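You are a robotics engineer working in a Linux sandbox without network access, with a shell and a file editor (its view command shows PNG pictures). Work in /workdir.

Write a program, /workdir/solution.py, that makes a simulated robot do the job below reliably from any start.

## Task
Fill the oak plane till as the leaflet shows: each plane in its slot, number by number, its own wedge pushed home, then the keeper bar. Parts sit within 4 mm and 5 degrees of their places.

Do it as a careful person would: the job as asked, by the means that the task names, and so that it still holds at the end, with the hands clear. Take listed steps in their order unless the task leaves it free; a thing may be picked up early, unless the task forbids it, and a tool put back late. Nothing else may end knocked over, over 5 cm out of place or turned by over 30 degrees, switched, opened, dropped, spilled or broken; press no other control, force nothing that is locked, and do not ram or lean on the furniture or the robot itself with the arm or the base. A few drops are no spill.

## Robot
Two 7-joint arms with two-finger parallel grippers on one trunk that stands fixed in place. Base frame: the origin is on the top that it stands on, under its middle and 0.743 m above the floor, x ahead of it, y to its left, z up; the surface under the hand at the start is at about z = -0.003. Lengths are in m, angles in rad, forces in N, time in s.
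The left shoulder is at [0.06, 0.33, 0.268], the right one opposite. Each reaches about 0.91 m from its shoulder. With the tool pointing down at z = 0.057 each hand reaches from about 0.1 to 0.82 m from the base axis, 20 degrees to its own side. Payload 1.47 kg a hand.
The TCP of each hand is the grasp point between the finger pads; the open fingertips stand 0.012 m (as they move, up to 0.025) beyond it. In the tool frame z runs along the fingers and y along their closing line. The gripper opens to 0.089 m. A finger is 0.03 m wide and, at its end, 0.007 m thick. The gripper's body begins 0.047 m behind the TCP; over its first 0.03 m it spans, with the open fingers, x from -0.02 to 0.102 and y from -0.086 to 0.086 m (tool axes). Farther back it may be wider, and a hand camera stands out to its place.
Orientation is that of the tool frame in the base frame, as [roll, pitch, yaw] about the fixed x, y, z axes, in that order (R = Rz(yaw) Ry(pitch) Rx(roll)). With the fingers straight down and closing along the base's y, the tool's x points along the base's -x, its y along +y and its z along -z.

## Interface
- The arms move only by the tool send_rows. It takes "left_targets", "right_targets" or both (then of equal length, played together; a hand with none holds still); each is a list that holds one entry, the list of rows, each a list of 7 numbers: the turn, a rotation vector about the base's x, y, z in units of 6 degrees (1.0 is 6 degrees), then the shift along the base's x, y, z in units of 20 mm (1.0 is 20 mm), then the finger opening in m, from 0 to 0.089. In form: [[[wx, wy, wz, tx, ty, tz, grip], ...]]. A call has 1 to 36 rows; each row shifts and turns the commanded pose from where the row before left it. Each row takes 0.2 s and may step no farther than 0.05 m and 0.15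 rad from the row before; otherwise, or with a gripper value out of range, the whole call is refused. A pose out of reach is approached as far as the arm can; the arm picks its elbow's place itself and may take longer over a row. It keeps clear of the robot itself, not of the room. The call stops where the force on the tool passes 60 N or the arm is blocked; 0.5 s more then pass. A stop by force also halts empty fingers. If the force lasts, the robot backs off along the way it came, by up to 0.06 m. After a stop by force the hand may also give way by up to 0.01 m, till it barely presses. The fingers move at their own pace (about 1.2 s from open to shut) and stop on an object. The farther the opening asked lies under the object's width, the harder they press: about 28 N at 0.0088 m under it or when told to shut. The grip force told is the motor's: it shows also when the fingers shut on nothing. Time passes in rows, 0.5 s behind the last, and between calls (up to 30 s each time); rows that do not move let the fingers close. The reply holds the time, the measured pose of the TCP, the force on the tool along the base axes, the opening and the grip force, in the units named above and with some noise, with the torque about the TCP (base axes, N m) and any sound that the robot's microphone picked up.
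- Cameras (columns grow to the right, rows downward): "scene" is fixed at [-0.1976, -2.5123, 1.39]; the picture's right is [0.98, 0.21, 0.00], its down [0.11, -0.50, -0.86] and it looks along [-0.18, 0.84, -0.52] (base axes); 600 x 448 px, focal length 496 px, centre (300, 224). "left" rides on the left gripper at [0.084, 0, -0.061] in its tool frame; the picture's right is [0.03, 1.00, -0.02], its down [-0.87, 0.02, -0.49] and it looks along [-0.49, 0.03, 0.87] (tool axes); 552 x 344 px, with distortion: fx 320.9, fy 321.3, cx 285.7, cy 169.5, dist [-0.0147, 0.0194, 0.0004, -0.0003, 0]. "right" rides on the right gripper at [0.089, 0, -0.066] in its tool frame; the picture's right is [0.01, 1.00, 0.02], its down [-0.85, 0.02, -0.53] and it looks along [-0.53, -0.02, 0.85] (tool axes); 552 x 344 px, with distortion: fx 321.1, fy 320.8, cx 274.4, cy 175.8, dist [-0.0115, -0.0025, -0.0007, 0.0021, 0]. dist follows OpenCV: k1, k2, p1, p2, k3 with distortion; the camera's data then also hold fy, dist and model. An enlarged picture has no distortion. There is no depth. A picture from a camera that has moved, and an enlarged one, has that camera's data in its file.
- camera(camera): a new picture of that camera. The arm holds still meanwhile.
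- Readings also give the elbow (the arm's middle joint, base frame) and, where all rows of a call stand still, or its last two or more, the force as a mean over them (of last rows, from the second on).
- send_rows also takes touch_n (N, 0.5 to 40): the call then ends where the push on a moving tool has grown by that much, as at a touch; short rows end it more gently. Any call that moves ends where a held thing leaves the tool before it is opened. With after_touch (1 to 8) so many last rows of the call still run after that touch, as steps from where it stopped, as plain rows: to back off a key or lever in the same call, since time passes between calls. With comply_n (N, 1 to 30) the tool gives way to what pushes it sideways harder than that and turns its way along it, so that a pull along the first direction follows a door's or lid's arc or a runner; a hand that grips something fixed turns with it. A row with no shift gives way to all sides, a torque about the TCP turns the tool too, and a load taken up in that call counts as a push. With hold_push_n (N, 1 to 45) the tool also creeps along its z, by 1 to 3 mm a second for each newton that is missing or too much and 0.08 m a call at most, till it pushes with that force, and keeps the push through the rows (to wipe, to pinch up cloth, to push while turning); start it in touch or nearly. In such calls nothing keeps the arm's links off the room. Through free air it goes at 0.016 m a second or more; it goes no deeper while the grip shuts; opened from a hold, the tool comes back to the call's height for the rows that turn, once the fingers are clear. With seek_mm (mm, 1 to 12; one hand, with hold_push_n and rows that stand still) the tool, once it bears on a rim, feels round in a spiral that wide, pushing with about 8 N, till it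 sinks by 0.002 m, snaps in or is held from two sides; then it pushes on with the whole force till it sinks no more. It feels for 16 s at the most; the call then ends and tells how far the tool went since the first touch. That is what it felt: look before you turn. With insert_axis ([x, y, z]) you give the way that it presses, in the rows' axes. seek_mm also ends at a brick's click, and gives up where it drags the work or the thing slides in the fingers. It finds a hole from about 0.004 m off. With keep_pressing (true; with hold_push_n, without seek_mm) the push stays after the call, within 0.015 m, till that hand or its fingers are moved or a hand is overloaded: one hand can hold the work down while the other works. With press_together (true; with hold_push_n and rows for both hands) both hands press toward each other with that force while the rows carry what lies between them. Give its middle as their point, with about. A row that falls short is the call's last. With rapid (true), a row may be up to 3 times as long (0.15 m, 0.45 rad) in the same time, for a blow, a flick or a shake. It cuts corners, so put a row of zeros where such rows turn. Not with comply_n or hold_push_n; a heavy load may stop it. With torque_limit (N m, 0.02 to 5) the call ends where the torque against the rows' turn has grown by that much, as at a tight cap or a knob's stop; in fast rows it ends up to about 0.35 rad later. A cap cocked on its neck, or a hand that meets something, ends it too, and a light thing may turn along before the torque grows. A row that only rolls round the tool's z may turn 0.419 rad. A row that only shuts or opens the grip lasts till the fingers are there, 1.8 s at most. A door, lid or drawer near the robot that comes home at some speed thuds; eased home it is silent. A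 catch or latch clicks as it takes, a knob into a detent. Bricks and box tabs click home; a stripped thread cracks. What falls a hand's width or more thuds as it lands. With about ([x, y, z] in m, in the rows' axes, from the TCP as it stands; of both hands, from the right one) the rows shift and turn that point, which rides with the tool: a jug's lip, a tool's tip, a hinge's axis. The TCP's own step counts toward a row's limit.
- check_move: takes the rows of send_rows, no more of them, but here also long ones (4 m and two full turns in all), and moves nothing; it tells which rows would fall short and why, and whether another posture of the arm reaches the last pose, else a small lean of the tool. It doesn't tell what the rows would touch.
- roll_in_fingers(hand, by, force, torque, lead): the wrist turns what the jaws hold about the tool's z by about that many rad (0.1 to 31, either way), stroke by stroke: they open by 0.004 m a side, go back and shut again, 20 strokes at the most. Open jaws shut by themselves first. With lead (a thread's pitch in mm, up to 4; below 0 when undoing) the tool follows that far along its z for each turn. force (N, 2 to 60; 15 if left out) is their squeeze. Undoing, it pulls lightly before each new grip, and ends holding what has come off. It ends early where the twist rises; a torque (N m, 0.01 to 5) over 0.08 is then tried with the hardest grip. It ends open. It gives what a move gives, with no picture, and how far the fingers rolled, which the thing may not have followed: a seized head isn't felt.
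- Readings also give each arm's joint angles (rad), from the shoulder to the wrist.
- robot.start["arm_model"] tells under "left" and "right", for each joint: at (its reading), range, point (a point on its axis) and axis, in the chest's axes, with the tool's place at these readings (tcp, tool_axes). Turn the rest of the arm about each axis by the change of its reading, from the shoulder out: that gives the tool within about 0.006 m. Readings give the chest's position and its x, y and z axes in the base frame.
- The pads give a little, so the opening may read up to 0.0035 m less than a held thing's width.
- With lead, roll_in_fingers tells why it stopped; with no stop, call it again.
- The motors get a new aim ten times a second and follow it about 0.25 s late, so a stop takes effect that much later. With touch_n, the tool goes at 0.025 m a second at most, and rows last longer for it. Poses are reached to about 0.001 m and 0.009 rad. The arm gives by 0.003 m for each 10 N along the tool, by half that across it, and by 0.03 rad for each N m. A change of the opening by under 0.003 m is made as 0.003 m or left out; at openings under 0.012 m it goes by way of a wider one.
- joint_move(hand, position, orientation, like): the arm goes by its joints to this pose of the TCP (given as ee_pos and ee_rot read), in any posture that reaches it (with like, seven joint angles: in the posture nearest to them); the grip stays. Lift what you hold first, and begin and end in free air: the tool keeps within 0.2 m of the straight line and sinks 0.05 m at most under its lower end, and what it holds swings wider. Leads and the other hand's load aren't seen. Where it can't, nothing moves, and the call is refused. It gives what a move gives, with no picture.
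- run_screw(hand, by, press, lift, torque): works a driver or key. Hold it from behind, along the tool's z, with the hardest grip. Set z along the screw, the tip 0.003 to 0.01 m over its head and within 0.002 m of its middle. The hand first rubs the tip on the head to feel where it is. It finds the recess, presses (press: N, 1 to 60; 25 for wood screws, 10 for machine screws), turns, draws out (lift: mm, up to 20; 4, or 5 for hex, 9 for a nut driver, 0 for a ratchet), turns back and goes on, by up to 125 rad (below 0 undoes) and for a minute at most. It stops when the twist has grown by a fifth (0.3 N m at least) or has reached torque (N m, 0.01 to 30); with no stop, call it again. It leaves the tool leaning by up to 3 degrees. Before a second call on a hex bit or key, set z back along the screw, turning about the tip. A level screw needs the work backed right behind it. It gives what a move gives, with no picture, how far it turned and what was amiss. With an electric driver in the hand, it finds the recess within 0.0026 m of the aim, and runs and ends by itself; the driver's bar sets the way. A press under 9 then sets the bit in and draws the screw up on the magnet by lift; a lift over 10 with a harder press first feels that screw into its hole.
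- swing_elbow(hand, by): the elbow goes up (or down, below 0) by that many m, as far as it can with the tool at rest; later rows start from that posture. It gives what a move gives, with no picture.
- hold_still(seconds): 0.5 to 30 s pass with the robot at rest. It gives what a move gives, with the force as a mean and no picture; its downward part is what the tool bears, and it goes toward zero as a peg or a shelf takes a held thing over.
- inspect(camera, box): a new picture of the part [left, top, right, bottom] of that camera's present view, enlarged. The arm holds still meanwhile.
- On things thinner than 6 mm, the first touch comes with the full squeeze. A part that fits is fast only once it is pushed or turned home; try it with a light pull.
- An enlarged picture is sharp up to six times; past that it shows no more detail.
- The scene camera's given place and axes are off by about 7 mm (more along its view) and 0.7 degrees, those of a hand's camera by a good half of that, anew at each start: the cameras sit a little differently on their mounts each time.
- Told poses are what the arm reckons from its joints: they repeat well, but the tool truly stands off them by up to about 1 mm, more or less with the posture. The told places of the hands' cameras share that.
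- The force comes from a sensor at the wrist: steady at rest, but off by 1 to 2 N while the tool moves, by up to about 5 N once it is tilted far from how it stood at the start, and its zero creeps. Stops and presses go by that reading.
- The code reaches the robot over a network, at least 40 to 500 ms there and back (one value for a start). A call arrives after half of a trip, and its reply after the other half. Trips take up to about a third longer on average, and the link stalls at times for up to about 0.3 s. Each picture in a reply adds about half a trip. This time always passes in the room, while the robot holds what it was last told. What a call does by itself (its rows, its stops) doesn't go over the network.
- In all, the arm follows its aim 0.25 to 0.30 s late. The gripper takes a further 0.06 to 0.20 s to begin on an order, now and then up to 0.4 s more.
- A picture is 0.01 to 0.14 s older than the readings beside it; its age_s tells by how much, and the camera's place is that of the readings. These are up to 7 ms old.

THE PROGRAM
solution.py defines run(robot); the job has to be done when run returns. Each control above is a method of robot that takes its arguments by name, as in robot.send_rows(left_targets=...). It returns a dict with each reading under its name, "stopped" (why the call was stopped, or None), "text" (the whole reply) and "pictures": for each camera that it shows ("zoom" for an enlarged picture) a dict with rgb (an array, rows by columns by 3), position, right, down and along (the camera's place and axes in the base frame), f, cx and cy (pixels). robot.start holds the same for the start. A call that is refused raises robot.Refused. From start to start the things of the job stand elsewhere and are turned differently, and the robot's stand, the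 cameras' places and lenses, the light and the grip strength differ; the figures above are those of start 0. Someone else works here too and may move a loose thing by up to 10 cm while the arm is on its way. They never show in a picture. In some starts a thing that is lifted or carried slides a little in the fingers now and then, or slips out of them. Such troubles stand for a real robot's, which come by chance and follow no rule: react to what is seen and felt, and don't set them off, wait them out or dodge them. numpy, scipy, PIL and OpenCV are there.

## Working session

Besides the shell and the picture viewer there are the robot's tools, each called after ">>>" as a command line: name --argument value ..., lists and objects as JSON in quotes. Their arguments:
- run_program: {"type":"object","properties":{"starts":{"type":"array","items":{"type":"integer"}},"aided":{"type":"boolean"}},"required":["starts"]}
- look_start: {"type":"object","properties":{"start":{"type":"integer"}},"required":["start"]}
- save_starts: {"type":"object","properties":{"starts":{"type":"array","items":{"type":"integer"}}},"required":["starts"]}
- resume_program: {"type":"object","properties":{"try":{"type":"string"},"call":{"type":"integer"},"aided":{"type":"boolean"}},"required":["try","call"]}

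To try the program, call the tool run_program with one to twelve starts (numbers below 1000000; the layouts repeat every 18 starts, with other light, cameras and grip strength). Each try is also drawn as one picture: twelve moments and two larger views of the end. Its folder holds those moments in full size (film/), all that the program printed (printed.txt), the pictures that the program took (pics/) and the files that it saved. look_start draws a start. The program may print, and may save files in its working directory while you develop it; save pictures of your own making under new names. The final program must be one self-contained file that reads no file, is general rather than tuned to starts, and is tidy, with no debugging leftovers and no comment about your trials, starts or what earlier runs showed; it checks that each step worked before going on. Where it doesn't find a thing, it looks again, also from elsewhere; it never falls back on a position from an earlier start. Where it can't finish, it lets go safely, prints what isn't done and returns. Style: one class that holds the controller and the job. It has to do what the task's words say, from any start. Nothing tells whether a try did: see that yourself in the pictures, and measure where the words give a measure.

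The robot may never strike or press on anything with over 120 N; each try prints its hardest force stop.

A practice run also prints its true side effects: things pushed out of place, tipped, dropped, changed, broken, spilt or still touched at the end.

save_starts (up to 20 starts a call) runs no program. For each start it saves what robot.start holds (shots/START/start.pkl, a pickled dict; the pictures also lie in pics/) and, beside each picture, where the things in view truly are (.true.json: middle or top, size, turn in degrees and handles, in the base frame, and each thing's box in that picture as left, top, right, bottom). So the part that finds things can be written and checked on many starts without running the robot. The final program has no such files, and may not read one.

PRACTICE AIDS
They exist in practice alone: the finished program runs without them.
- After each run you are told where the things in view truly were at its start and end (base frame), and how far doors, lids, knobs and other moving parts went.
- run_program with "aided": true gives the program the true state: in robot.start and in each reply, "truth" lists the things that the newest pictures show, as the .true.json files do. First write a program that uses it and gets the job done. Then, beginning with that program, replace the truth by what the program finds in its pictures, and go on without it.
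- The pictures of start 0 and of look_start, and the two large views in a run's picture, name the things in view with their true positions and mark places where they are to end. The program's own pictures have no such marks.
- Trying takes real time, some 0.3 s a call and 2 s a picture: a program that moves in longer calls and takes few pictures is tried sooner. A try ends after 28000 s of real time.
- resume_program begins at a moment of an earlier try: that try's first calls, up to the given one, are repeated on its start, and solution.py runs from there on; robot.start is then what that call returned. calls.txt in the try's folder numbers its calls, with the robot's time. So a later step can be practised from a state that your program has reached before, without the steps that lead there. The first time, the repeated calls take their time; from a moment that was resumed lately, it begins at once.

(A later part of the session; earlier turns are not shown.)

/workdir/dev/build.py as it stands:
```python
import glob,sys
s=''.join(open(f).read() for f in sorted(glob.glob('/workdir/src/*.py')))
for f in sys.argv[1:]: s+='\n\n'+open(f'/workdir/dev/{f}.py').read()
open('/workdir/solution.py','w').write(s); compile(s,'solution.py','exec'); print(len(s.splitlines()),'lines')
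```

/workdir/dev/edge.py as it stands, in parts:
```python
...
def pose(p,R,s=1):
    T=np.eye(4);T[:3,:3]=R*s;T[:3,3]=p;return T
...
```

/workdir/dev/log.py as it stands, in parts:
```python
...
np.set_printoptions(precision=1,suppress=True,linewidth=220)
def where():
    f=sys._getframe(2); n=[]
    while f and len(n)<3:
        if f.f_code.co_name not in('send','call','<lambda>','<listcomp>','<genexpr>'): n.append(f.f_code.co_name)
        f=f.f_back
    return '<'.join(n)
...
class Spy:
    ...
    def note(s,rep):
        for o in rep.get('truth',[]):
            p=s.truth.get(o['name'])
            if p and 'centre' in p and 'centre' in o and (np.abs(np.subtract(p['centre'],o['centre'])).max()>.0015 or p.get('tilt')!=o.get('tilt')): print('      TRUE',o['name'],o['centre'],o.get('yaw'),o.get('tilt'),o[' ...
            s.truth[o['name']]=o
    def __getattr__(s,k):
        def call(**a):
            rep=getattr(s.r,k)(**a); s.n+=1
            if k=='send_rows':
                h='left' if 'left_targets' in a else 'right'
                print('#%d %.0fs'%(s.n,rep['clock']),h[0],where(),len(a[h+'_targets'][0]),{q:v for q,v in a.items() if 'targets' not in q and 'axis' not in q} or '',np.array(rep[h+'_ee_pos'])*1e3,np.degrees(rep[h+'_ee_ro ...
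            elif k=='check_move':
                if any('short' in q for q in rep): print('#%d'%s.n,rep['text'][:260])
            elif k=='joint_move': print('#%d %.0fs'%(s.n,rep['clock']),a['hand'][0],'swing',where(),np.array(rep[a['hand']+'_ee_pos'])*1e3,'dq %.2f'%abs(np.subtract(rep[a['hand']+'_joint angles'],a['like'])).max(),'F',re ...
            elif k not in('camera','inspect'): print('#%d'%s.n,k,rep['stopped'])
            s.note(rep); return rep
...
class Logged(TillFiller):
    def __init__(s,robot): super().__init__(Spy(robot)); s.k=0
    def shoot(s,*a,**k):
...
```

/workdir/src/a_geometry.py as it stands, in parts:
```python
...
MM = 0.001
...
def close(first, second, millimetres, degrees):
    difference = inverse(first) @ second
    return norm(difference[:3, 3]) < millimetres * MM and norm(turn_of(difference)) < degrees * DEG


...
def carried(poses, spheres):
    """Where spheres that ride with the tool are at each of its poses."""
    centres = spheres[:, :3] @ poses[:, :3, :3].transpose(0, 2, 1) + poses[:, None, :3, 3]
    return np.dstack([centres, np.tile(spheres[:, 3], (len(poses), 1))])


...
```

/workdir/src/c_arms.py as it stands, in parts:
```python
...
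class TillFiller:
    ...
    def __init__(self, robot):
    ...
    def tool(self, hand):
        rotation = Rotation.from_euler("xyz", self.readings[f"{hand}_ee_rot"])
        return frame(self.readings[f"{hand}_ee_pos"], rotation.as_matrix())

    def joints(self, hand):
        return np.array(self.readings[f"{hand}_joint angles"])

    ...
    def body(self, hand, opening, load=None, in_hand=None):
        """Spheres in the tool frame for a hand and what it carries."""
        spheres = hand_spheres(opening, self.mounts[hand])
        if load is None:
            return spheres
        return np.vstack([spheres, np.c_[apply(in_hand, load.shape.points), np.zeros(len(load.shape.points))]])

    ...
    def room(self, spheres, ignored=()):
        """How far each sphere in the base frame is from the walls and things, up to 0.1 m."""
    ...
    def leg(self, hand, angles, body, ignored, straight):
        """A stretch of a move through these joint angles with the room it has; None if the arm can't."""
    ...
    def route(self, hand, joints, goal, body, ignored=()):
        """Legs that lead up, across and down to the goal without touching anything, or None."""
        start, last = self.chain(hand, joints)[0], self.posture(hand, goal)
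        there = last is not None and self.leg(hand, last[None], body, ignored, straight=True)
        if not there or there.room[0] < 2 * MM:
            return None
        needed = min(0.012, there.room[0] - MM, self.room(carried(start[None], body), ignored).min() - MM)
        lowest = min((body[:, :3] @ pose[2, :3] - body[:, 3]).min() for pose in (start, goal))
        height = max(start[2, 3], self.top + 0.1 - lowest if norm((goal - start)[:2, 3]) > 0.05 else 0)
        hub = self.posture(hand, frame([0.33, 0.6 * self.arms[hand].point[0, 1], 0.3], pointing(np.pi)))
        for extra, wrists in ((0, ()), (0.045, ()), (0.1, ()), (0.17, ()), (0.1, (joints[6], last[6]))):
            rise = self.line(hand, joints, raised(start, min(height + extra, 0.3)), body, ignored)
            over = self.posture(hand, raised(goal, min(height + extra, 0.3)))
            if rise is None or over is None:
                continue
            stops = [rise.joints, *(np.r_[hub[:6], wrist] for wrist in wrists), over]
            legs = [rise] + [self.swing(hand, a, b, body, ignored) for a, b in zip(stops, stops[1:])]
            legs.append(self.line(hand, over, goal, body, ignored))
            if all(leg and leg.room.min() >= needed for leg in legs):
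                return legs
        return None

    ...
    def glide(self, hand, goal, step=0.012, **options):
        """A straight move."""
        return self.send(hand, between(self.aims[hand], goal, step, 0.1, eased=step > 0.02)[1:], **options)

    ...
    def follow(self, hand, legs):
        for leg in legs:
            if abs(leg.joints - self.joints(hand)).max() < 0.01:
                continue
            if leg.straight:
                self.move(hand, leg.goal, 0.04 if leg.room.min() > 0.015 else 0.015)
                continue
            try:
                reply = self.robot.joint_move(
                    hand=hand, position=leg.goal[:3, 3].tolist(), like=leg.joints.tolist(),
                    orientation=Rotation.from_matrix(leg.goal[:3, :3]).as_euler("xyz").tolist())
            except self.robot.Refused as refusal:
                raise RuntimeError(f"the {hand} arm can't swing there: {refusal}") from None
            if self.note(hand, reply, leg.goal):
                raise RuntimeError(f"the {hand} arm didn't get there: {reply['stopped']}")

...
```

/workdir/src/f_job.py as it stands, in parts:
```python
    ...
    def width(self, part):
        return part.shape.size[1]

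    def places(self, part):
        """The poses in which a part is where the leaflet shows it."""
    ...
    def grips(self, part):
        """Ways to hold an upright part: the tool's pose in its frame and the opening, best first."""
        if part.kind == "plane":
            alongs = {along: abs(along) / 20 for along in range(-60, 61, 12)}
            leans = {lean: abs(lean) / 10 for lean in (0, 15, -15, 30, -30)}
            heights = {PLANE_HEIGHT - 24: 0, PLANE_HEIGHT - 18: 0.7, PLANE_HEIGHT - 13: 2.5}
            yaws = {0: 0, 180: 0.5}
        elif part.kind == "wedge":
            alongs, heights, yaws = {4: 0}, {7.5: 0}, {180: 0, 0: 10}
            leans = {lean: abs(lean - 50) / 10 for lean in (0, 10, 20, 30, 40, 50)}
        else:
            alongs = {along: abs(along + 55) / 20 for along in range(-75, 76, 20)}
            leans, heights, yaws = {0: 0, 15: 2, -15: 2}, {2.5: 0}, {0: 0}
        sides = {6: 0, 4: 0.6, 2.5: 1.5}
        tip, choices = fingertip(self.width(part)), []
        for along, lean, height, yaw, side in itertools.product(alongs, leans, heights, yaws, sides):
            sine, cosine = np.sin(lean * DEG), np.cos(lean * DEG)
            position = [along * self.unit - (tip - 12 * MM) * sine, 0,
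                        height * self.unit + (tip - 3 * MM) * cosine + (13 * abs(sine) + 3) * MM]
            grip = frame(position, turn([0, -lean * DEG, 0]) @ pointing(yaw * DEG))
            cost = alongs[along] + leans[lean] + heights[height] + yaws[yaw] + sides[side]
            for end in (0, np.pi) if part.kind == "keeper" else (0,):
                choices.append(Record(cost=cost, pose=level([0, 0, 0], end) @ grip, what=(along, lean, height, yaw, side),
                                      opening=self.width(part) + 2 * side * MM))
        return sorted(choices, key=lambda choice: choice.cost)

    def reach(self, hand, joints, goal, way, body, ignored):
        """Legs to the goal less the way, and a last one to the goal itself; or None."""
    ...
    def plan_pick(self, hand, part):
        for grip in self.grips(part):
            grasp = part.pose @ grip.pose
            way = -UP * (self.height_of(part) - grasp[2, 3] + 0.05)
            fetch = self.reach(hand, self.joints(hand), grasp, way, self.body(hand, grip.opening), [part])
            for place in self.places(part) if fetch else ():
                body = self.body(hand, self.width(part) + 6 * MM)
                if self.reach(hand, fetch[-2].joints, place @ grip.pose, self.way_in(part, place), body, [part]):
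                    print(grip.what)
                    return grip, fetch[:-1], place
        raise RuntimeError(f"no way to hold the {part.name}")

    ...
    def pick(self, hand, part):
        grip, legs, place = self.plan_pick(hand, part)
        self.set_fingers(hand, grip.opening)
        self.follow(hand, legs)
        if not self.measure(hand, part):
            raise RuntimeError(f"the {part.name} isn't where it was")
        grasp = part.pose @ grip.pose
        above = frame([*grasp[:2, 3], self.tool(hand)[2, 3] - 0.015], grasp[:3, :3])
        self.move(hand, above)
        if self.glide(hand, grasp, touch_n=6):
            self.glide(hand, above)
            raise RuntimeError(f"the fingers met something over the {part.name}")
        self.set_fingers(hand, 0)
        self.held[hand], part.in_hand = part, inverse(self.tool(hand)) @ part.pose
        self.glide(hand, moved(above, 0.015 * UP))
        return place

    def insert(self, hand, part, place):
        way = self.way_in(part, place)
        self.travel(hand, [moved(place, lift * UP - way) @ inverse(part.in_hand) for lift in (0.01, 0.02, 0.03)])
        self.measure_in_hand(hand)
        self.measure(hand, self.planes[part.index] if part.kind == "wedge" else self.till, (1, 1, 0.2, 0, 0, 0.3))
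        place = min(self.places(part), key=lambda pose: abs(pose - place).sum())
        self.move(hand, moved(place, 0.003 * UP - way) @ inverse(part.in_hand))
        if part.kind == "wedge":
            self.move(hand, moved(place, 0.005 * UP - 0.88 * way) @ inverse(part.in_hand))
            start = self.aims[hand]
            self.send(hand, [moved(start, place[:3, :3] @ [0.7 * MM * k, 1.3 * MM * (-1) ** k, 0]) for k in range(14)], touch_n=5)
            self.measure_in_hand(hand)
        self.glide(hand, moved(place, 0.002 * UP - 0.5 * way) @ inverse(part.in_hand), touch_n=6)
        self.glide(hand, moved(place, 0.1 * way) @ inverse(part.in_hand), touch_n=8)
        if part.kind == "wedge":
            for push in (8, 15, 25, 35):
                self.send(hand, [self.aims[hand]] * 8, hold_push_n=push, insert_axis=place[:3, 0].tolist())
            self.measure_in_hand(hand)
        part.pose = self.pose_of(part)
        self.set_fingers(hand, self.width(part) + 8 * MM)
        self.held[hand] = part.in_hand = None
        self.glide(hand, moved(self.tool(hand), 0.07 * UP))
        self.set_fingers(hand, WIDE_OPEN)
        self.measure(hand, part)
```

>>> run_program --starts '[1]' --aided true

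```text
start 1: the program ran to its end; ended at 337 s after 188 calls; force stops 0; side effects: none; picture: runs/010_start1/film.png
truly, at the start (base frame, m): black plane middle [0.257, 0.421, 0.025], turned 174.0 degrees; black wedge middle [0.341, -0.109, 0.012], turned 172.0 degrees; orange plane middle [0.289, 0.268, 0.025], turned 176.0 degrees; orange wedge middle [0.323, -0.234, 0.012], turned 172.0 degrees; cream plane middle [0.252, 0.485, 0.025], turned 5.0 degrees; cream wedge middle [0.329, -0.192, 0.012], turned 172.0 degrees; red plane middle [0.348, 0.579, 0.025], turned -5.0 degrees; red wedge middle [0.317, -0.275, 0.012], turned 172.0 degrees; brown plane middle [0.284, 0.344, 0.025], turned -171.0 degrees; brown wedge middle [0.335, -0.151, 0.012], turned 172.0 degrees; keeper bar middle [0.282, -0.402, -0.001], turned 136.0 degrees; leaflet middle [0.588, 0.021, 0.125], turned -100.0 degrees; oak plane till middle [0.34, 0.072, 0.046], turned -94.0 degrees; wedge rest middle [0.327, -0.192, 0.0], turned -98.0 degrees
truly, at the end (base frame, m): black plane middle [0.397, 0.263, 0.024], turned -170.0 degrees; black wedge middle [0.341, -0.11, 0.012], turned 172.0 degrees; orange plane middle [0.355, 0.139, 0.066], turned 177.0 degrees; orange wedge middle [0.344, 0.14, 0.102], turned 178.0 degrees; cream plane middle [0.252, 0.485, 0.025], turned 5.0 degrees; cream wedge middle [0.329, -0.193, 0.012], turned 172.0 degrees; red plane middle [0.347, 0.038, 0.066], turned 178.0 degrees; red wedge middle [0.336, 0.039, 0.102], turned 177.0 degrees; brown plane middle [0.284, 0.344, 0.025], turned -171.0 degrees; brown wedge middle [0.335, -0.151, 0.012], turned 172.0 degrees; keeper bar middle [0.408, 0.067, 0.105], turned 87.0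 degrees; oak plane till middle [0.346, 0.051, 0.046], turned -100.0 degrees; leaflet middle [0.588, 0.021, 0.125], turned -100.0 degrees; wedge rest middle [0.326, -0.193, 0.0], turned -98.0 degrees
truly, parts that move: flat brown box inner wall turns from 90 (shut) to 0 (open) degrees: -0 at the start, -0 to -0 on the way, -0 at the end; flat brown box wall top turns from 90 (shut) to 0 (open) degrees: -0 at the start, -0 to -0 on the way, -0 at the end
] [-179.9    0.   -44.2] F [0.3, -0.2, 0.2] M [0.0, 0.02, 0.01] g 22.8 28 
#176 322s r glide<pick<run 4  [ 332.3 -451.6   55.1] [-179.9   -0.1  -44.2] F [0.3, -0.5, -0.8] M [0.04, 0.0, 0.01] g 22.8 28 
      TRUE keeper bar [0.282, -0.402, 0.035] 136.0 0 [0.028, 0.042] was [0.282, -0.402, -0.001] 136.0
cpu 0.30900049999999624 in hand [ -71.6    0.2   27.5 -179.9    0.  -179.9]
#177 323s r glide<move<follow 4  [ 331.7 -451.3  119.5] [-179.9   -0.1  -44.2] F [0.0, -0.4, -0.7] M [0.03, -0.04, 0.01] g 22.8 28 
      TRUE keeper bar [0.281, -0.402, 0.099] 136.0 0 [0.093, 0.106] was [0.282, -0.402, 0.035] 136.0
#178 327s r swing follow<travel<insert [404.   -1.8 144.9] dq 0.01 F [0.2, -0.9, -0.6] g 22.8 
      TRUE keeper bar [0.408, 0.069, 0.121] 87.0 3 [0.107, 0.134] was [0.281, -0.402, 0.099] 136.0
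#179 328s r glide<move<follow 3  [404.1  -2.3 145. ] [179.9  -0.1 -93. ] F [0.1, -0.5, -0.4] M [0.02, 0.02, 0.01] g 22.8 28 
   fit f0180_keeper_bar measure_in_hand<insert<run share 0.85 of 32 at [408.3  68.7 116.4   0.2   1.3  86.9] change [-0.3 -0.1 -1.  -0.   1.3 -0.1]
   fit f0181_till measure<insert<run share 0.38 of 110 at [339.5  70.5  -8.3   0.    0.   -3.3] change [-0.5 -2.4 -0.   0.   0.  -0.1]
#182 329s r glide<move<insert 1  [402.6  -5.2 137.8] [-179.7    1.3  -93. ] F [-0.1, -0.8, -0.5] M [0.06, 0.0, 0.01] g 22.8 28 
      TRUE keeper bar [0.407, 0.067, 0.115] 87.0 1 [0.105, 0.125] was [0.408, 0.069, 0.121] 87.0
#183 331s r glide<insert<run 2 {'touch_n': 6} [403.6  -5.2 125.2] [-179.6    2.1  -92.8] F [-0.2, -0.3, 0.6] M [0.09, 0.02, 0.02] g 22.8 28 stopped in row 2 (right hand): the force on the tool changed by as much as 
      TRUE keeper bar [0.407, 0.067, 0.105] 87.0 0 [0.098, 0.111] was [0.407, 0.067, 0.115] 87.0
#184 332s r glide<insert<run 3 {'touch_n': 8} [403.7  -4.9 125.3] [-179.8    1.7  -93.3] F [-0.1, -0.1, 0.6] M [0.25, -0.05, 0.01] g 22.8 28 stopped in row 2 (right hand): the force on the tool changed by as much as 
#185 334s r set_fingers<insert<run 1  [402.8  -5.5 125.5] [-179.8    1.2  -93.3] F [0.0, -0.5, 0.3] M [0.08, 0.0, 0.02] g 31.3 0 
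#186 335s r glide<insert<run 6  [402.   -5.8 195.2] [-179.8    0.7  -93.2] F [-0.2, -0.7, -0.1] M [0.11, -0.03, 0.01] g 31.3 0 
#187 337s r set_fingers<insert<run 1  [402.1  -5.8 194.9] [-179.8    0.6  -93.2] F [0.2, -0.8, -0.1] M [0.13, 0.03, 0.01] g 88.8 0 
   fit f0188_keeper_bar measure<insert<run share 0.91 of 54 at [407.6  67.2  98.8  -0.1  -0.4  86.7] change [ 0.1  0.7 -0.1  0.  -0.   0.2]
```

```bash
cd /workdir && sed -n '/^cal/,/keeper bar$/p' runs/010_start1/printed.txt | sed 's/glide<//; s/<run//; s/follow<travel<//; s/ was .*//; s/stopped in row/STOP/; s/ hand): the force on the tool changed by as much as//; s/, /,/g; s/  */ /g' | cut -c1-230
```

```text
cal 0.522010858464506 0.9982647684579982 -0.0002788384688921265 [array([ 1.2,-0.2,-3.7,-0.4, 0.4,-0.3]),array([-2.4, 1.9,-2.5, 0. , 0. ,-0.2])] [-0.4 1.4 -0. 0. 0. 0.4] [(347,552,3),(347,552,3),(347,552,3),(347,552,3),(347,552,3),
===== black plane
#36 50s r swing park [ 279.8 -426.2 360. ] dq 0.05 F [0.3,0.0,0.0] g 88.8 
#37 51s r move<follow 3 [ 280. -426.3 360.1] [-180. 0. 90.] F [0.2,0.1,0.0] M [-0.01,0.04,0.0] g 88.8 0 
(0,0,44,0,6)
#38 53s l set_fingers<pick 1 [280.3 571.7 360.3] [-179.8 0.1 89.8] F [0.0,-0.2,0.1] M [0.02,0.0,0.0] g 30.8 0 
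#39 56s l swing follow<pick [256.9 421. 300.1] dq 0.03 F [0.1,-0.2,0.1] g 30.8 
#40 58s l move<follow 7 [256.8 421. 106.7] [179.9 0. 174.1] F [0.0,-0.1,0.0] M [0.02,-0.01,0.0] g 30.8 0 
 fit f0041_black_plane measure<pick share 0.79 of 33 at [254.3 420.6 -8.4 0. 0. -5.5] change [-2.6 -0.6 -0.1 0. 0. 0.5]
#42 59s l move<pick 2 [254.1 420.6 91.5] [179.9 0. 174.1] F [-0.1,-0.1,0.1] M [0.02,-0.01,0.0] g 30.8 0 
#43 61s l pick 3 {'touch_n': 6} [253.9 420.8 58.2] [180. -0.1 174.6] F [0.1,-0.2,0.1] M [0.01,0.01,-0.01] g 30.8 0 
#44 63s l set_fingers<pick 1 [254. 420.8 58.3] [180. -0.1 174.6] F [0.3,0.0,0.1] M [0.0,0.05,0.01] g 19.1 28 
#45 64s l pick 5 [253.7 420.2 107.8] [180. -0.1 174.6] F [-0.3,-0.2,-2.5] M [0.02,-0.03,-0.01] g 19.1 28 
 TRUE black plane [0.257,0.42,0.074] 175.0 0 [0.042,0.107]
cpu 0.1628374800000001 in hand [ -0.3 0.1 66.7 -180. -0.1 -179.9]
#46 66s l move<follow 4 [253.2 419.9 158.8] [180. -0.1 174.6] F [-0.4,-0.1,-2.4] M [0.0,-0.05,0.0] g 19.1 28 
 TRUE black plane [0.256,0.42,0.125] 175.0 0 [0.093,0.158]
#47 72s l swing insert [348.9 177.9 157.7] dq 0.04 F [1.1,3.6,-3.0] g 19.1 
 TRUE black plane [0.353,0.178,0.123] 178.0 3 [0.088,0.159]
 TRUE oak plane till [0.345,0.052,0.046] -100.0 0 [-0.008,0.099]
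#48 74s l move<follow 3 [348.9 176.9 123.2] [-179.9 0.3 177.2] F [-4.8,7.2,8.4] M [0.24,-0.19,0.43] g 19.1 28 
 TRUE black plane [0.355,0.176,0.09] 178.0 17 [0.032,0.148]
 fit f0049_black_plane measure_in_hand<insert share 0.58 of 19 at [353.2 176.3 56.1 -0. -3. -3. ] change [ 4. 0. 0. 0. -2.7 -0.1]
 fit f0050_till measure<insert share 0.43 of 115 at [339.5 74.4 -8.3 0. 0. -3.4] change [-0.2 1. -0. 0. 0. 0.2]
#51 75s l move<insert 1 [350.2 176.4 121.4] [-179.9 -2.6 177.2] F [-6.5,9.6,24.7] M [0.35,0.08,0.56] g 19.1 28 
FAILED the left arm didn't get there: it fell short
#53 78s l set_fingers<<module> 1 [350.3 176.2 120.9] [179.9 -2.6 177.1] F [-0.4,-0.2,0.0] M [0.02,-0.06,0.0] g 88.8 0 
 TRUE black plane [0.397,0.263,0.024] -170.0 180 [-0.008,0.057]
 TRUE orange plane [0.29,0.274,0.025] -175.0 0 [-0.008,0.057]
#54 80s l run<<module> 9 [347.1 176.3 209.8] [-179.7 -2.9 176.4] F [-0.3,-0.3,0.0] M [0.04,-0.04,-0.01] g 88.8 0 
===== orange plane
(0,0,44,0,6)
#56 82s l set_fingers<pick 1 [347.1 176.4 209.7] [-179.8 -3. 176.4] F [-0.4,-0.2,-0.1] M [0.03,-0.06,-0.01] g 35.7 0 
#57 83s l swing follow<pick [290.1 274.4 210.4] dq 0.00 F [-0.2,-0.3,0.0] g 35.7 
#58 85s l move<follow 5 [289.2 274.3 106.8] [-179.9 -0.2 -175. ] F [-0.3,-0.2,0.1] M [0.03,-0.04,0.0] g 35.7 0 
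 fit f0059_orange_plane measure<pick share 0.86 of 33 at [287.9 274.1 -8.3 0. 0. 4.9] change [-2. 0.3 -0. 0. 0. -0.1]
#60 86s l move<pick 2 [288.1 274.2 92.2] [-179.9 -0.1 -175. ] F [-0.3,-0.3,0.0] M [0.04,-0.04,0.0] g 35.7 0 
#61 88s l pick 3 {'touch_n': 6} [288.1 274.3 58.7] [-179.9 -0.1 -175. ] F [-0.1,-0.1,0.2] M [0.01,-0.01,-0.01] g 35.7 0 
#62 90s l set_fingers<pick 1 [287.6 274.4 58.5] [ 180. -0.1 -175. ] F [-0.6,0.2,0.4] M [0.04,-0.14,0.02] g 23.7 28 
#63 91s l pick 5 [288.2 274.4 106.5] [-179.9 -0.1 -175. ] F [-0.2,-0.3,-1.8] M [0.04,-0.04,-0.01] g 23.7 28 
 TRUE orange plane [0.29,0.274,0.073] -175.0 0 [0.04,0.105]
cpu 0.16371139999999995 in hand [ -0.3 0.4 66.8 -180. -0.1 -179.9]
#64 93s l move<follow 5 [288.1 273.8 203.4] [-179.9 -0.1 -175. ] F [-0.1,-0.2,-1.8] M [0.02,-0.02,0.0] g 23.7 28 
 TRUE orange plane [0.29,0.274,0.17] -175.0 0 [0.137,0.202]
#65 95s l swing insert [345.9 135.7 203.7] dq 0.00 F [-0.2,-0.3,-1.8] g 23.7 
 TRUE orange plane [0.348,0.136,0.17] 177.0 0 [0.137,0.203]
#66 97s l move<follow 5 [346.1 135.5 119.5] [179.9 -0.1 176.6] F [-0.2,-0.3,-1.5] M [0.04,-0.04,0.0] g 23.7 28 
 TRUE orange plane [0.348,0.135,0.086] 177.0 0 [0.053,0.118]
 fit f0067_orange_plane measure_in_hand<insert share 0.83 of 20 at [348.2 135.3 52.2 0.2 0.3 -3.4] change [1.8 0.2 0.1 0. 0.2 0.1]
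 fit f0068_till measure<insert share 0.40 of 138 at [339.6 74.6 -8.3 0. 0. -3.4] change [0.1 0.3 0. 0. 0. 0. ]
#69 99s l move<insert 1 [344.4 135.4 112.4] [-179.9 0.1 176.6] F [-0.5,-0.3,-1.1] M [0.03,-0.08,0.0] g 23.7 28 
 TRUE orange plane [0.346,0.135,0.079] 177.0 0 [0.046,0.111]
#70 100s l insert 2 {'touch_n': 6} [345. 135.3 99.2] [-179.9 0.1 176.5] F [-0.8,0.0,0.1] M [0.03,-0.16,0.01] g 23.7 28 STOP 2 (left w
 TRUE orange plane [0.347,0.135,0.066] 177.0 0 [0.033,0.098]
#71 102s l insert 3 {'touch_n': 8} [345. 135. 99.2] [-179.9 0.2 176.5] F [-0.5,-0.3,-0.1] M [0.01,-0.16,-0.01] g 23.7 28 STOP 2 (left w
#72 103s l set_fingers<insert 1 [343.8 136.1 99.2] [-179.9 0.2 176.6] F [-0.3,-0.3,-0.2] M [0.04,-0.04,0.0] g 32.0 0 
#73 104s l insert 6 [343. 136.5 170. ] [-179.9 0.3 176.5] F [-0.4,-0.3,-0.1] M [0.04,-0.06,0.0] g 32.0 0 
#74 106s l set_fingers<insert 1 [343.2 136.4 169.9] [-179.9 0.2 176.5] F [-0.2,-0.3,-0.2] M [0.04,-0.03,0.0] g 88.8 0 
 fit f0075_orange_plane measure<insert share 0.86 of 33 at [343.2 135.4 32.6 -0.1 -0.1 -3.3] change [-4.3 0.5 0.1 0. -0. 0.2]
===== cream plane
FAILED no way to hold the cream plane
FAILED no way to hold the cream plane
===== red plane
(0,0,44,0,6)
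#76 138s l set_fingers<pick 1 [343.2 136.4 169.9] [-179.9 0.2 176.5] F [-0.4,-0.3,-0.1] M [0.05,-0.07,0.0] g 45.3 0 
#77 141s l swing follow<pick [347.3 578.9 169.8] dq 0.03 F [-0.5,-0.5,-0.2] g 45.3 
#78 142s l move<follow 4 [347.7 579.1 106.5] [179.8 -0.1 -5.1] F [-0.3,-0.3,0.2] M [0.04,-0.05,0.0] g 45.3 0 
 fit f0079_red_plane measure<pick share 0.86 of 36 at [346.3 579. -8.5 0. 0. 174.8] change [ 1.7 0.2 -0.2 0. 0. -0.2]
#80 144s l move<pick 2 [346.6 578.8 91.4] [179.9 -0.1 -5.1] F [-0.4,-0.4,0.0] M [0.05,-0.07,0.0] g 45.3 0 
#81 146s l pick 3 {'touch_n': 6} [347. 578.5 57.6] [179.9 -0.1 -5.1] F [-0.3,-0.3,0.1] M [0.05,-0.05,0.0] g 45.3 0 
#82 147s l set_fingers<pick 1 [346.4 578.6 58.3] [-179.9 -0.1 -5.1] F [-1.7,-0.6,1.5] M [0.12,0.11,0.03] g 33.1 28 
#83 148s l pick 5 [346.3 578.8 106.4] [-179.9 -0.1 -5.1] F [-0.3,-0.4,-2.6] M [0.04,-0.03,-0.01] g 33.1 28 
 TRUE red plane [0.347,0.579,0.073] -5.0 0 [0.04,0.105]
cpu 0.21818688999999836 in hand [ -0.1 0.4 66.8 -179.9 -0.1 -179.9]
#84 150s l move<follow 5 [346.2 578.8 203.8] [-179.9 -0.1 -5.1] F [-0.5,-0.1,-2.6] M [0.01,-0.08,-0.01] g 33.1 28 
 TRUE red plane [0.347,0.579,0.17] -5.0 0 [0.138,0.202]
#85 153s l swing insert [339.8 37.3 204.4] dq 0.03 F [-0.3,-0.3,-2.4] g 33.1 
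 TRUE red plane [0.34,0.037,0.171] 177.0 0 [0.138,0.203]
#86 155s l move<follow 5 [340.7 37.6 119.2] [-179.8 0. 176.4] F [-0.5,-0.3,-2.0] M [0.04,-0.09,0.0] g 33.1 28 
 TRUE red plane [0.341,0.037,0.085] 176.0 0 [0.052,0.118]
 fit f0087_red_plane measure_in_hand<insert share 0.83 of 20 at [341.6 37.1 51.8 -0.2 -0.1 -3.6] change [ 0.6 0.2 -0.2 0. 0. 0.1]
 fit f0088_till measure<insert share 0.38 of 81 at [340.2 72.8 -8.3 0. 0. -3.2] change [ 0.6 -1.8 0. 0. 0. 0.2]
#89 156s l move<insert 1 [339.9 35.6 111.8] [-179.8 0. 177. ] F [-0.1,-0.4,-2.1] M [0.05,-0.02,-0.01] g 33.1 28 
 TRUE red plane [0.34,0.035,0.078] 177.0 0 [0.045,0.111]
#90 158s l insert 2 {'touch_n': 6} [341.1 34.9 99.2] [-179.8 -0.1 176.9] F [-0.6,-0.3,-1.9] M [0.05,-0.05,0.0] g 33.1 28 STOP 2 (left w
 TRUE red plane [0.341,0.035,0.066] 177.0 0 [0.033,0.098]
#91 159s l insert 3 {'touch_n': 8} [340.9 34.9 99.2] [-179.8 0. 177. ] F [-0.4,-0.4,-2.2] M [0.06,-0.07,0.0] g 33.1 28 STOP 2 (left w
#92 160s l set_fingers<insert 1 [340.8 35. 99.3] [-179.7 0. 177. ] F [-0.5,-0.4,0.1] M [0.06,-0.07,0.0] g 40.7 0 
#93 162s l insert 6 [340.6 35.9 169.4] [-179.7 0. 177. ] F [-0.4,-0.4,0.0] M [0.05,-0.06,0.0] g 40.7 0 
#94 163s l set_fingers<insert 1 [340.8 35.7 169.4] [-179.7 0. 177. ] F [-0.4,-0.4,0.1] M [0.06,-0.06,0.0] g 88.8 0 
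 fit f0095_red_plane measure<insert share 0.87 of 34 at [339.4 35. 32.2 -0.1 -0.1 -2.9] change [-2.4 0.3 -0. 0. -0. 0. ]
===== brown plane
FAILED no way to hold the brown plane
FAILED no way to hold the brown plane
===== black wedge
#96 196s l swing park [280.2 572.2 360.4] dq 0.03 F [-0.3,-0.5,0.1] g 88.8 
#97 197s l move<follow 1 [280.5 572.1 360.2] [179.9 0.2 89.7] F [-0.2,-0.5,0.0] M [0.07,-0.04,0.0] g 88.8 0 
FAILED no way to hold the black wedge
FAILED no way to hold the black wedge
===== orange wedge
(4,0,7.5,0,6)
#98 204s r set_fingers<pick 1 [ 280. -426.6 359.9] [-180. 0. 90.] F [0.0,0.0,-0.2] M [0.02,0.01,0.01] g 21.2 0 
#99 205s r swing follow<pick [ 280.9 -226.9 299.9] dq 0.03 F [0.0,-0.3,-0.3] g 21.2 
#100 208s r move<follow 8 [ 280.7 -228.5 69.7] [-179.9 -0.1 172. ] F [0.1,-0.2,0.1] M [0.04,0.01,0.01] g 21.2 0 
 fit f0101_orange_wedge measure<pick share 0.90 of 57 at [ 278.5 -227.6 -0.5 0. 0. -8. ] change [1.3 0.1 0.2 0. 0. 0. ]
#102 209s r move<pick 2 [ 282.1 -228.5 54.8] [-179.9 -0.1 172. ] F [0.1,0.2,-0.2] M [-0.03,0.02,0.01] g 21.2 0 
#103 210s r pick 2 {'touch_n': 6} [ 282.4 -228.2 32.2] [-179.9 0. 172. ] F [-1.4,-1.0,3.7] M [0.04,-0.04,0.02] g 20.7 0 
#104 212s r set_fingers<pick 1 [ 282.7 -228.1 32. ] [-180. 0. 171.9] F [-0.7,-0.2,2.7] M [0.03,0.0,-0.03] g 9.2 28 
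#105 214s r pick 4 [ 282.3 -228.7 69.4] [-180. 0. 172.] F [0.0,-0.3,-0.5] M [0.05,0.01,0.01] g 9.2 28 
 TRUE orange wedge [0.322,-0.234,0.049] 172.0 0 [0.038,0.06]
cpu 0.5102562000000006 in hand [ 4.2 0.1 32.5 -180. 0. 179.8]
#106 215s r move<follow 6 [ 282. -228.3 190.6] [-180. 0. 172.] F [-0.2,-0.1,-0.4] M [0.03,-0.03,0.01] g 9.2 28 
 TRUE orange wedge [0.322,-0.234,0.17] 172.0 0 [0.159,0.181]
#107 218s r swing insert [284.2 139.2 214.1] dq 0.06 F [-0.3,-0.4,-0.5] g 9.2 
 TRUE orange wedge [0.29,0.138,0.169] 176.0 55 [0.116,0.222]
#108 219s r move<follow 3 [284.3 138.8 214.3] [-179.5 -54.9 176.3] F [-0.1,-0.5,-0.7] M [0.06,0.06,-0.03] g 9.2 28 
 fit f0109_orange_wedge measure_in_hand<insert share 0.67 of 7 at [255.3 140.2 198.9 -0.1 54.9 -3.2] change [ 0.1 -0.1 -0.1 -0. -0. -0. ]
 fit f0110_orange_plane measure<insert share 0.00 of 0 at [343.2 135.4 32.6 -0.1 -0.1 -3.3] change [ 0. -0. 0. 0. 0. -0.]
#111 220s r move<insert 1 [284.7 139.2 208.3] [-179.6 -54.9 176.4] F [-0.2,0.0,-0.1] M [0.01,-0.02,0.03] g 9.2 27 
 TRUE orange wedge [0.291,0.139,0.163] 176.0 55 [0.11,0.216]
#112 221s r move<insert 1 [289.9 139. 202.3] [-179.5 -55. 176.3] F [-0.4,-0.5,-0.5] M [0.06,0.01,-0.03] g 9.2 28 
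 TRUE orange wedge [0.296,0.139,0.157] 176.0 55 [0.104,0.21]
#113 225s r insert<<module> 14 {'touch_n': 5} [295.5 137.5 194.6] [-179.5 -54.9 176.3] F [-0.4,-0.6,-0.5] M [0.07,0.0,-0.05] g 9.2 27 
 TRUE orange wedge [0.302,0.137,0.149] 176.0 55 [0.097,0.202]
 fit f0114_orange_wedge measure_in_hand<insert share 0.68 of 7 at [266.5 139. 179.1 -0.2 54.7 -3.3] change [ 0.2 -0. 0. -0. -0.2 0. ]
#115 226s r insert 2 {'touch_n': 6} [297. 137.5 191.2] [-179.4 -55.1 176.3] F [-0.5,-0.6,-1.9] M [0.07,0.06,-0.06] g 9.2 28 STOP 2 (right 
 TRUE orange plane [0.344,0.134,0.067] 177.0 0 [0.034,0.1]
 TRUE orange wedge [0.303,0.137,0.146] 176.0 55 [0.093,0.199]
#116 228s r insert 6 {'touch_n': 8} [305.8 138.2 179.1] [-180. -55. 176.5] F [-0.1,-0.2,-2.4] M [0.04,0.13,0.0] g 9.2 28 STOP 3 (right 
 TRUE orange plane [0.346,0.136,0.069] 176.0 0 [0.036,0.101]
 TRUE orange wedge [0.313,0.138,0.135] 176.0 53 [0.082,0.187]
#117 230s r insert<<module> 8 {'hold_push_n': 8} [311.5 137.5 173. ] [179.7 -54.9 176.8] F [-2.2,-1.0,5.9] M [0.04,0.02,-0.07] g 9.2 27 
 TRUE orange plane [0.349,0.135,0.066] 176.0 0 [0.033,0.098]
 TRUE orange wedge [0.319,0.137,0.128] 177.0 53 [0.076,0.18]
#118 232s r insert<<module> 8 {'hold_push_n': 15} [322.7 136.8 158.3] [179.7 -54.8 176.7] F [-1.5,-1.1,6.9] M [0.05,-0.03,-0.07] g 9.2 28 
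 TRUE orange wedge [0.33,0.137,0.114] 177.0 53 [0.062,0.166]
#119 235s r insert<<module> 8 {'hold_push_n': 25} [335. 138.3 146.7] [179.7 -55.9 177. ] F [-6.3,-4.2,22.7] M [-0.24,0.58,-0.11] g 9.2 28 
 TRUE orange plane [0.352,0.136,0.066] 177.0 1 [0.033,0.098]
 TRUE orange wedge [0.341,0.138,0.102] 176.0 55 [0.049,0.155]
#120 237s r insert<<module> 8 {'hold_push_n': 35} [338.9 139.9 143. ] [179.1 -56.1 177.8] F [-11.7,-4.1,35.3] M [-0.36,0.59,-0.1] g 9.2 28 
 TRUE orange plane [0.355,0.139,0.066] 177.0 1 [0.033,0.098]
 TRUE orange wedge [0.344,0.14,0.102] 177.0 55 [0.049,0.155]
 fit f0121_orange_wedge measure_in_hand<insert share 0.43 of 3 at [309.6 141.5 128.3 1.3 55.6 -1.8] change [ 0.2 0. 0.2 0. -0.2 0. ]
#122 239s r set_fingers<insert 1 [339. 139.9 143. ] [179.2 -56.1 177.7] F [-0.7,-0.6,-0.5] M [0.07,-0.01,-0.05] g 17.7 0 
 TRUE orange plane [0.355,0.139,0.066] 177.0 0 [0.033,0.098]
#123 241s r insert 6 [344.3 134.8 193.1] [179.9 -55.5 176.6] F [-0.7,-0.6,-0.4] M [0.07,-0.02,-0.06] g 17.7 0 
#124 243s r set_fingers<insert 1 [344.4 134.9 193.4] [179.8 -55.5 176.7] F [-0.8,-0.6,-0.4] M [0.07,-0.02,-0.06] g 88.8 0 
 fit f0125_orange_wedge measure<insert share 0.82 of 33 at [309.2 142.1 128.3 1.2 55.7 -2.7] change [-0.6 0.7 -0.5 0.6 -0. -0.4]
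===== cream wedge
FAILED no way to hold the cream wedge
FAILED no way to hold the cream wedge
===== red wedge
(4,0,7.5,0,6)
#126 247s r set_fingers<pick 1 [344.4 135. 193.3] [179.8 -55.5 176.7] F [-0.4,-0.6,-0.4] M [0.07,0.01,-0.05] g 24.4 0 
#127 250s r swing follow<pick [ 274.8 -269.7 193.5] dq 0.03 F [0.3,0.0,-0.3] g 24.4 
#128 252s r move<follow 6 [ 274.3 -269.1 69.9] [179.8 0. 172.1] F [0.0,-0.3,-0.2] M [0.05,0.0,0.01] g 24.4 0 
 fit f0129_red_wedge measure<pick share 0.87 of 45 at [ 271.7 -269.6 0.3 0. 0. -7.7] change [ 0.6 -1. 0.9 0. 0. 0.3]
#130 253s r move<pick 2 [ 275.5 -270.5 55. ] [179.8 0. 172.1] F [-0.1,-0.4,0.2] M [0.07,-0.02,0.01] g 24.4 0 
#131 254s r pick 2 {'touch_n': 6} [ 275.4 -270.1 32.4] [179.8 0. 172.1] F [0.3,0.0,0.2] M [0.01,0.04,0.01] g 24.4 0 
#132 256s r set_fingers<pick 1 [ 275.2 -270. 32.4] [-179.7 0.1 172.1] F [0.3,-0.2,0.2] M [0.02,0.02,0.0] g 12.0 28 
#133 257s r pick 4 [ 275.2 -270.5 69.8] [-179.8 0.2 172.5] F [0.2,-0.3,-0.3] M [0.05,0.05,0.0] g 12.0 28 
 TRUE red wedge [0.317,-0.276,0.049] 172.0 0 [0.038,0.06]
cpu 0.4744450400000062 in hand [ 3.5 0.1 32.1 -179.7 0.1 179.8]
#134 259s r move<follow 6 [ 275.2 -270.7 191.8] [-179.8 0.1 172.5] F [0.1,-0.1,-0.2] M [0.02,0.02,0.01] g 12.0 28 
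 TRUE red wedge [0.317,-0.276,0.171] 172.0 0 [0.16,0.182]
#135 262s r swing insert [280.3 39.1 215. ] dq 0.04 F [-0.6,-0.6,-0.4] g 12.0 
 TRUE red wedge [0.288,0.039,0.169] 177.0 55 [0.116,0.221]
#136 263s r move<follow 3 [280.4 38.7 214.7] [-179.7 -54.6 176.8] F [-0.4,-0.7,-0.4] M [0.08,0.0,-0.06] g 12.0 28 
 fit f0137_red_wedge measure_in_hand<insert share 0.75 of 11 at [251.7 40.1 198.7 0.3 54.8 -2.8] change [-0. -0.2 -0.3 -0. 0. -0.1]
 fit f0138_red_plane measure<insert share 0.00 of 0 at [339.4 35. 32.2 -0.1 -0.1 -2.9] change [ 0. -0. 0. 0. 0. -0.]
#139 264s r move<insert 1 [280.7 38.2 208.2] [-179.6 -54.8 176.8] F [-0.2,-0.5,0.2] M [0.05,-0.06,-0.03] g 12.0 28 
 TRUE red wedge [0.288,0.038,0.162] 177.0 55 [0.109,0.214]
#140 265s r move<insert 1 [285.7 38.3 201.8] [-179.5 -54.8 176.7] F [-0.5,-0.3,0.1] M [0.04,-0.08,-0.01] g 12.0 28 
 TRUE red wedge [0.293,0.038,0.155] 177.0 55 [0.103,0.208]
#141 268s r insert<<module> 14 {'touch_n': 5} [290.5 37.2 194.9] [-179.5 -54.8 176.7] F [-0.7,-0.7,-0.4] M [0.08,-0.04,-0.06] g 12.0 28 
 TRUE red wedge [0.298,0.037,0.148] 177.0 55 [0.096,0.201]
 fit f0142_red_wedge measure_in_hand<insert share 0.80 of 17 at [261.8 38.4 178.7 0.2 54.5 -2.9] change [ 0.3 -0.1 -0.2 -0. -0.4 0. ]
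#143 270s r insert 2 {'touch_n': 6} [302.2 37.7 176.3] [-179.2 -55.1 176.4] F [0.0,-1.4,2.2] M [-0.05,-0.09,-0.03] g 12.0 28 
 TRUE red wedge [0.31,0.037,0.13] 176.0 54 [0.078,0.183]
#144 272s r insert 4 {'touch_n': 8} [318.7 36.6 150.5] [-179.4 -55.6 176.7] F [-0.3,-0.6,-2.7] M [0.07,0.03,-0.05] g 12.0 28 STOP 4 (right 
 TRUE red plane [0.338,0.035,0.067] 177.0 1 [0.033,0.1]
 TRUE red wedge [0.326,0.036,0.105] 176.0 54 [0.052,0.157]
#145 275s r insert<<module> 8 {'hold_push_n': 8} [321.9 37.3 148.1] [-179.6 -56.2 177.1] F [-2.7,-1.6,8.5] M [-0.01,0.35,-0.03] g 12.0 28 
 TRUE red plane [0.34,0.036,0.066] 177.0 0 [0.033,0.098]
 TRUE red wedge [0.329,0.037,0.102] 177.0 55 [0.049,0.155]
#146 277s r insert<<module> 8 {'hold_push_n': 15} [323.5 37.9 148.1] [-179.8 -56.1 177.3] F [-4.6,-1.8,12.8] M [0.02,0.49,-0.01] g 12.0 28 
#147 279s r insert<<module> 8 {'hold_push_n': 25} [324.1 38.4 147.8] [-179.4 -56.3 177.2] F [-8.9,-3.8,25.4] M [-0.05,0.48,-0.08] g 12.0 28 
#148 281s r insert<<module> 8 {'hold_push_n': 35} [330.2 39.9 142.9] [-179.8 -56.5 177.6] F [-11.4,-3.1,34.2] M [-0.1,0.6,-0.03] g 12.0 28 
 TRUE red plane [0.346,0.039,0.066] 178.0 0 [0.033,0.098]
 TRUE red wedge [0.336,0.04,0.102] 177.0 55 [0.049,0.154]
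 fit f0149_red_wedge measure_in_hand<insert share 0.51 of 5 at [300.8 40.9 127.8 0.4 56.5 -2. ] change [-0.5 0.1 0.1 0. 0.3 -0. ]
#150 284s r set_fingers<insert 1 [330.2 39.8 143. ] [-179.7 -56.6 177.6] F [-0.2,-0.7,0.2] M [0.07,-0.05,-0.07] g 20.5 0 
#151 286s r insert 6 [335.5 35.5 197.7] [-179. -55.7 176.9] F [-0.2,0.0,-0.2] M [0.03,0.01,0.0] g 20.5 0 
#152 287s r set_fingers<insert 1 [335.8 35.3 197.5] [-179. -55.8 176.9] F [-0.4,-0.4,-0.4] M [0.05,0.01,-0.03] g 88.8 0 
 fit f0153_red_wedge measure<insert share 0.85 of 36 at [300.5 41.1 128.7 0.3 56.5 -2.2] change [-0.7 0.2 -0.1 0.1 -0. -0. ]
===== brown wedge
(4,50,7.5,180,6)
#154 290s r set_fingers<pick 1 [335.8 35.3 197.5] [-179. -55.8 176.9] F [-0.4,-0.3,-0.3] M [0.04,-0.01,-0.03] g 25.5 0 
#155 295s r swing follow<pick [ 283.1 -143.3 197.9] dq 0.06 F [1.1,-0.2,0.1] g 25.5 
#156 297s r move<follow 6 [ 283. -143.7 69.8] [179.8 -49.9 -8.1] F [0.9,0.1,0.5] M [0.0,0.17,0.0] g 25.5 0 
 fit f0157_brown_wedge measure<pick share 0.86 of 42 at [ 289.5 -145.5 -0.2 0. 0. -8.3] change [ 0.4 -0.9 0.5 0. 0. -0.3]
#158 298s r move<pick 2 [ 283.4 -144.7 54.5] [179.8 -49.9 -8. ] F [0.9,-0.1,0.8] M [0.02,0.19,0.02] g 25.5 0 
#159 300s r pick 2 {'touch_n': 6} [ 283.7 -144.5 34.9] [179.9 -49.9 -8. ] F [0.9,0.0,0.6] M [0.02,0.14,0.02] g 25.5 0 STOP 2 (right 
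#160 301s r pick 2 [ 283.6 -145.5 54.3] [-180. -49.8 -8.6] F [1.3,0.0,0.0] M [0.0,0.14,0.0] g 25.5 0 
FAILED the fingers met something over the brown wedge
(4,50,7.5,180,6)
#161 302s r set_fingers<pick 1 [ 283.7 -145.2 54.3] [-180. -49.9 -8.6] F [1.2,0.2,0.0] M [-0.02,0.12,-0.02] g 25.5 0 
#162 303s r swing follow<pick [ 283.2 -143.9 70.1] dq 0.03 F [1.2,0.0,0.1] g 25.5 
#163 305s r move<follow 3 [ 282.8 -143.5 70. ] [-180. -50.2 -8.2] F [1.1,-0.1,0.1] M [0.01,0.13,0.01] g 25.5 0 
 fit f0164_brown_wedge measure<pick share 0.86 of 42 at [ 289.8 -145.7 -0.2 0. 0. -8.4] change [ 0.7 -1. 0.5 0. 0. -0.4]
#165 306s r move<pick 2 [ 283.4 -145.1 55.1] [-180. -50.2 -8.2] F [1.3,0.0,0.3] M [0.01,0.17,0.01] g 25.5 0 
#166 308s r pick 2 {'touch_n': 6} [ 283.9 -144.7 34.9] [-180. -49.7 -8.1] F [1.2,-0.1,0.8] M [0.02,0.21,0.02] g 25.5 0 STOP 2 (right 
#167 309s r pick 2 [ 283.4 -144.7 54.9] [-179.9 -50.2 -8.7] F [1.2,-0.1,0.3] M [0.01,0.16,0.0] g 25.5 0 
FAILED the fingers met something over the brown wedge
===== keeper bar
```

View /workdir/runs/010_start1/film.png

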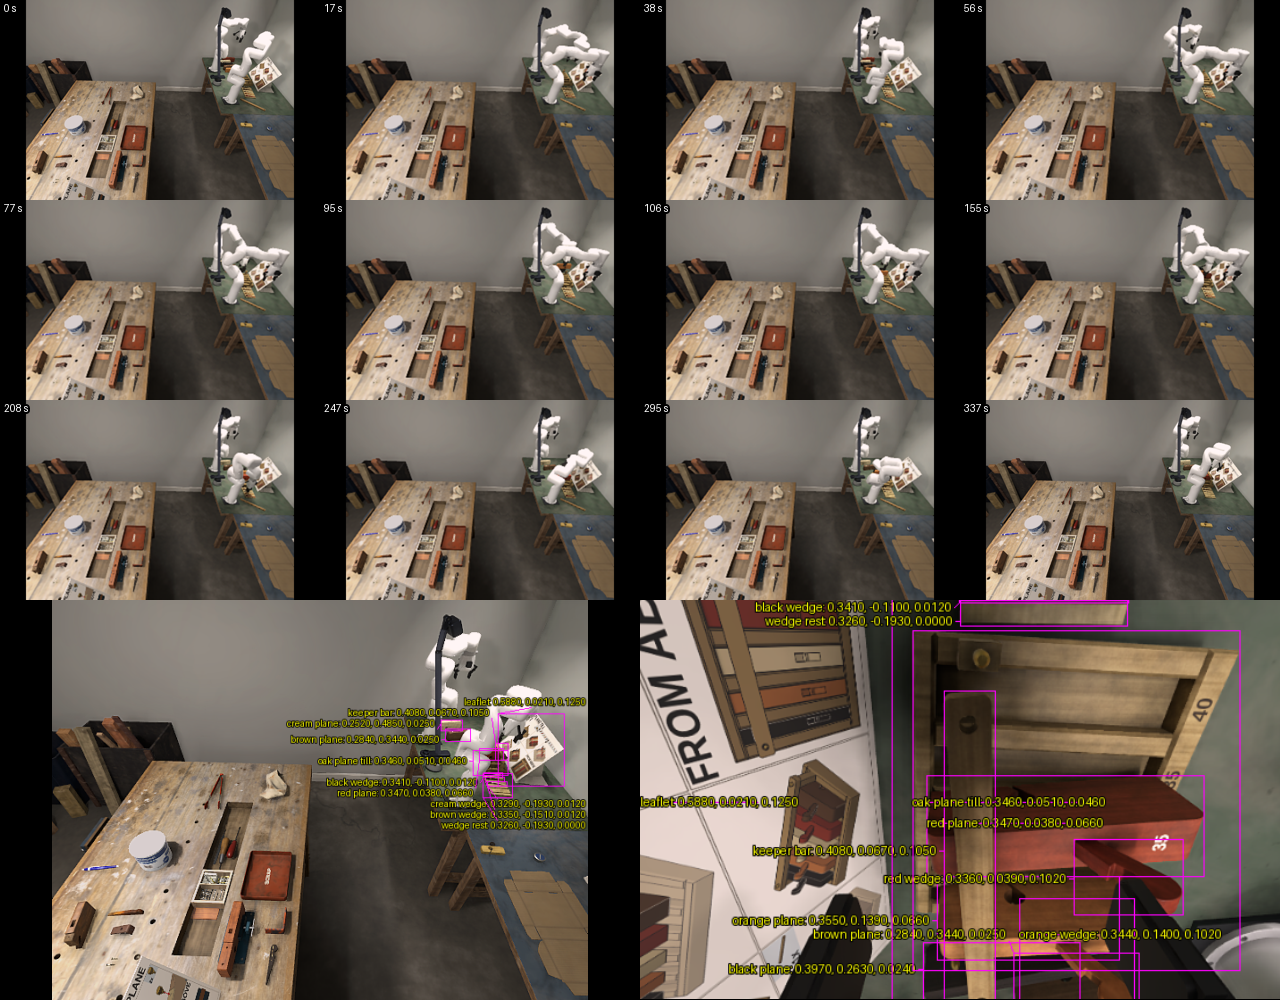

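```bash
cd /workdir && python3 - <<'E'
p='src/c_arms.py'; s=open(p).read()
s=s.replace('''            if all(leg and leg.room.min() >= needed for leg in legs):
                return legs
''','''            if None in legs:
                continue
            wide = 0.02 if extra < 0.1 else min(0.02, rise.room[-1] - MM, legs[-1].room[0] - MM)
            if all(leg.room.min() >= (needed if leg.straight else wide) for leg in legs):
                return legs
''')
s=s.replace('''            if abs(leg.joints - self.joints(hand)).max() < 0.01:
                continue
''','''            if close(self.aims[hand], leg.goal, 2, 1) and (leg.straight or abs(leg.joints - self.joints(hand)).max() < 0.2):
                continue
''')
open(p,'w').write(s)
p='src/f_job.py'; s=open(p).read()
s=s.replace("for push in (8, 15, 25, 35)","for push in (8, 20, 35, 45)").replace("{7.5: 0}","{9: 0}")
s=s.replace('''            fetch = self.reach(''','''            body = self.body(hand, self.width(part) + 6 * MM)
            if self.room(carried(np.array(self.places(part)) @ grip.pose, body), [part]).min(1).max() < MM:
                continue
            fetch = self.reach(''')
s=s.replace("if self.glide(hand, grasp, touch_n=6):","if self.glide(hand, grasp, touch_n=6) and not close(self.tool(hand), grasp, 4, 2):")
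s=s.replace("abs(along + 55) / 20 for along in range(-75, 76, 20)","abs(along) / 20 for along in range(-80, 81, 20)")
open(p,'w').write(s)
p='dev/log.py'; s=open(p).read()
s=s.replace("def where():","""import builtins,re
LOG=open('log.txt','w',buffering=1)
def print(*a): LOG.write(re.sub(r'\\[ ','[',re.sub(r' +',' ',' '.join(map(str,a)))).replace(', ',',')+'\\n')
def extra(rep): return [f'{q}:{v}' for q,v in rep.items() if not re.match('left_|right_|chest|stopped|text|clock|pictures|truth|(left|right) joints allow',q)]
def stop(rep): return 'STOP '+re.sub(r'stopped in |\\(\\w+ hand\\)|; the commanded pose.*','',rep['stopped']).replace('the force on the tool changed by as much as was asked','touch')[:200] if rep['stopped'] else ''
def where():""")
s=s.replace("(rep['stopped'] or '')[:75],*[f'{q}:{v}' for q,v in rep.items() if 'sound' in q or 'short' in q or 'heard' in q]","stop(rep),*extra(rep)").replace("rep['stopped'] or '',*[f'{q}:{v}' for q,v in rep.items() if 'sound' in q or 'heard' in q]","stop(rep),*extra(rep)")
s=s.replace("('send','call',","('send','glide','follow','run','<module>','call',").replace("len(n)<3","len(n)<2")
s=s.replace("print('      TRUE',o['name'],o['centre'],o.get('yaw'),o.get('tilt'),o['foot_top_z'],'was',p['centre'],p.get('yaw'))","print('  TRUE' if any(t and t.name==o['name'] for t in s.f.held.values()) else '  MOVED',o['name'],o['centre'],o.get('yaw'),o.get('tilt'),o['foot_top_z'],'by',np.subtract(o['centre'],p['centre'])*1e3)")
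s=s.replace("super().__init__(Spy(robot)); s.k=0","super().__init__(Spy(robot)); s.robot.f=s")
open(p,'w').write(s)
E
python3 dev/build.py log phys
```

```text
1146 lines
```

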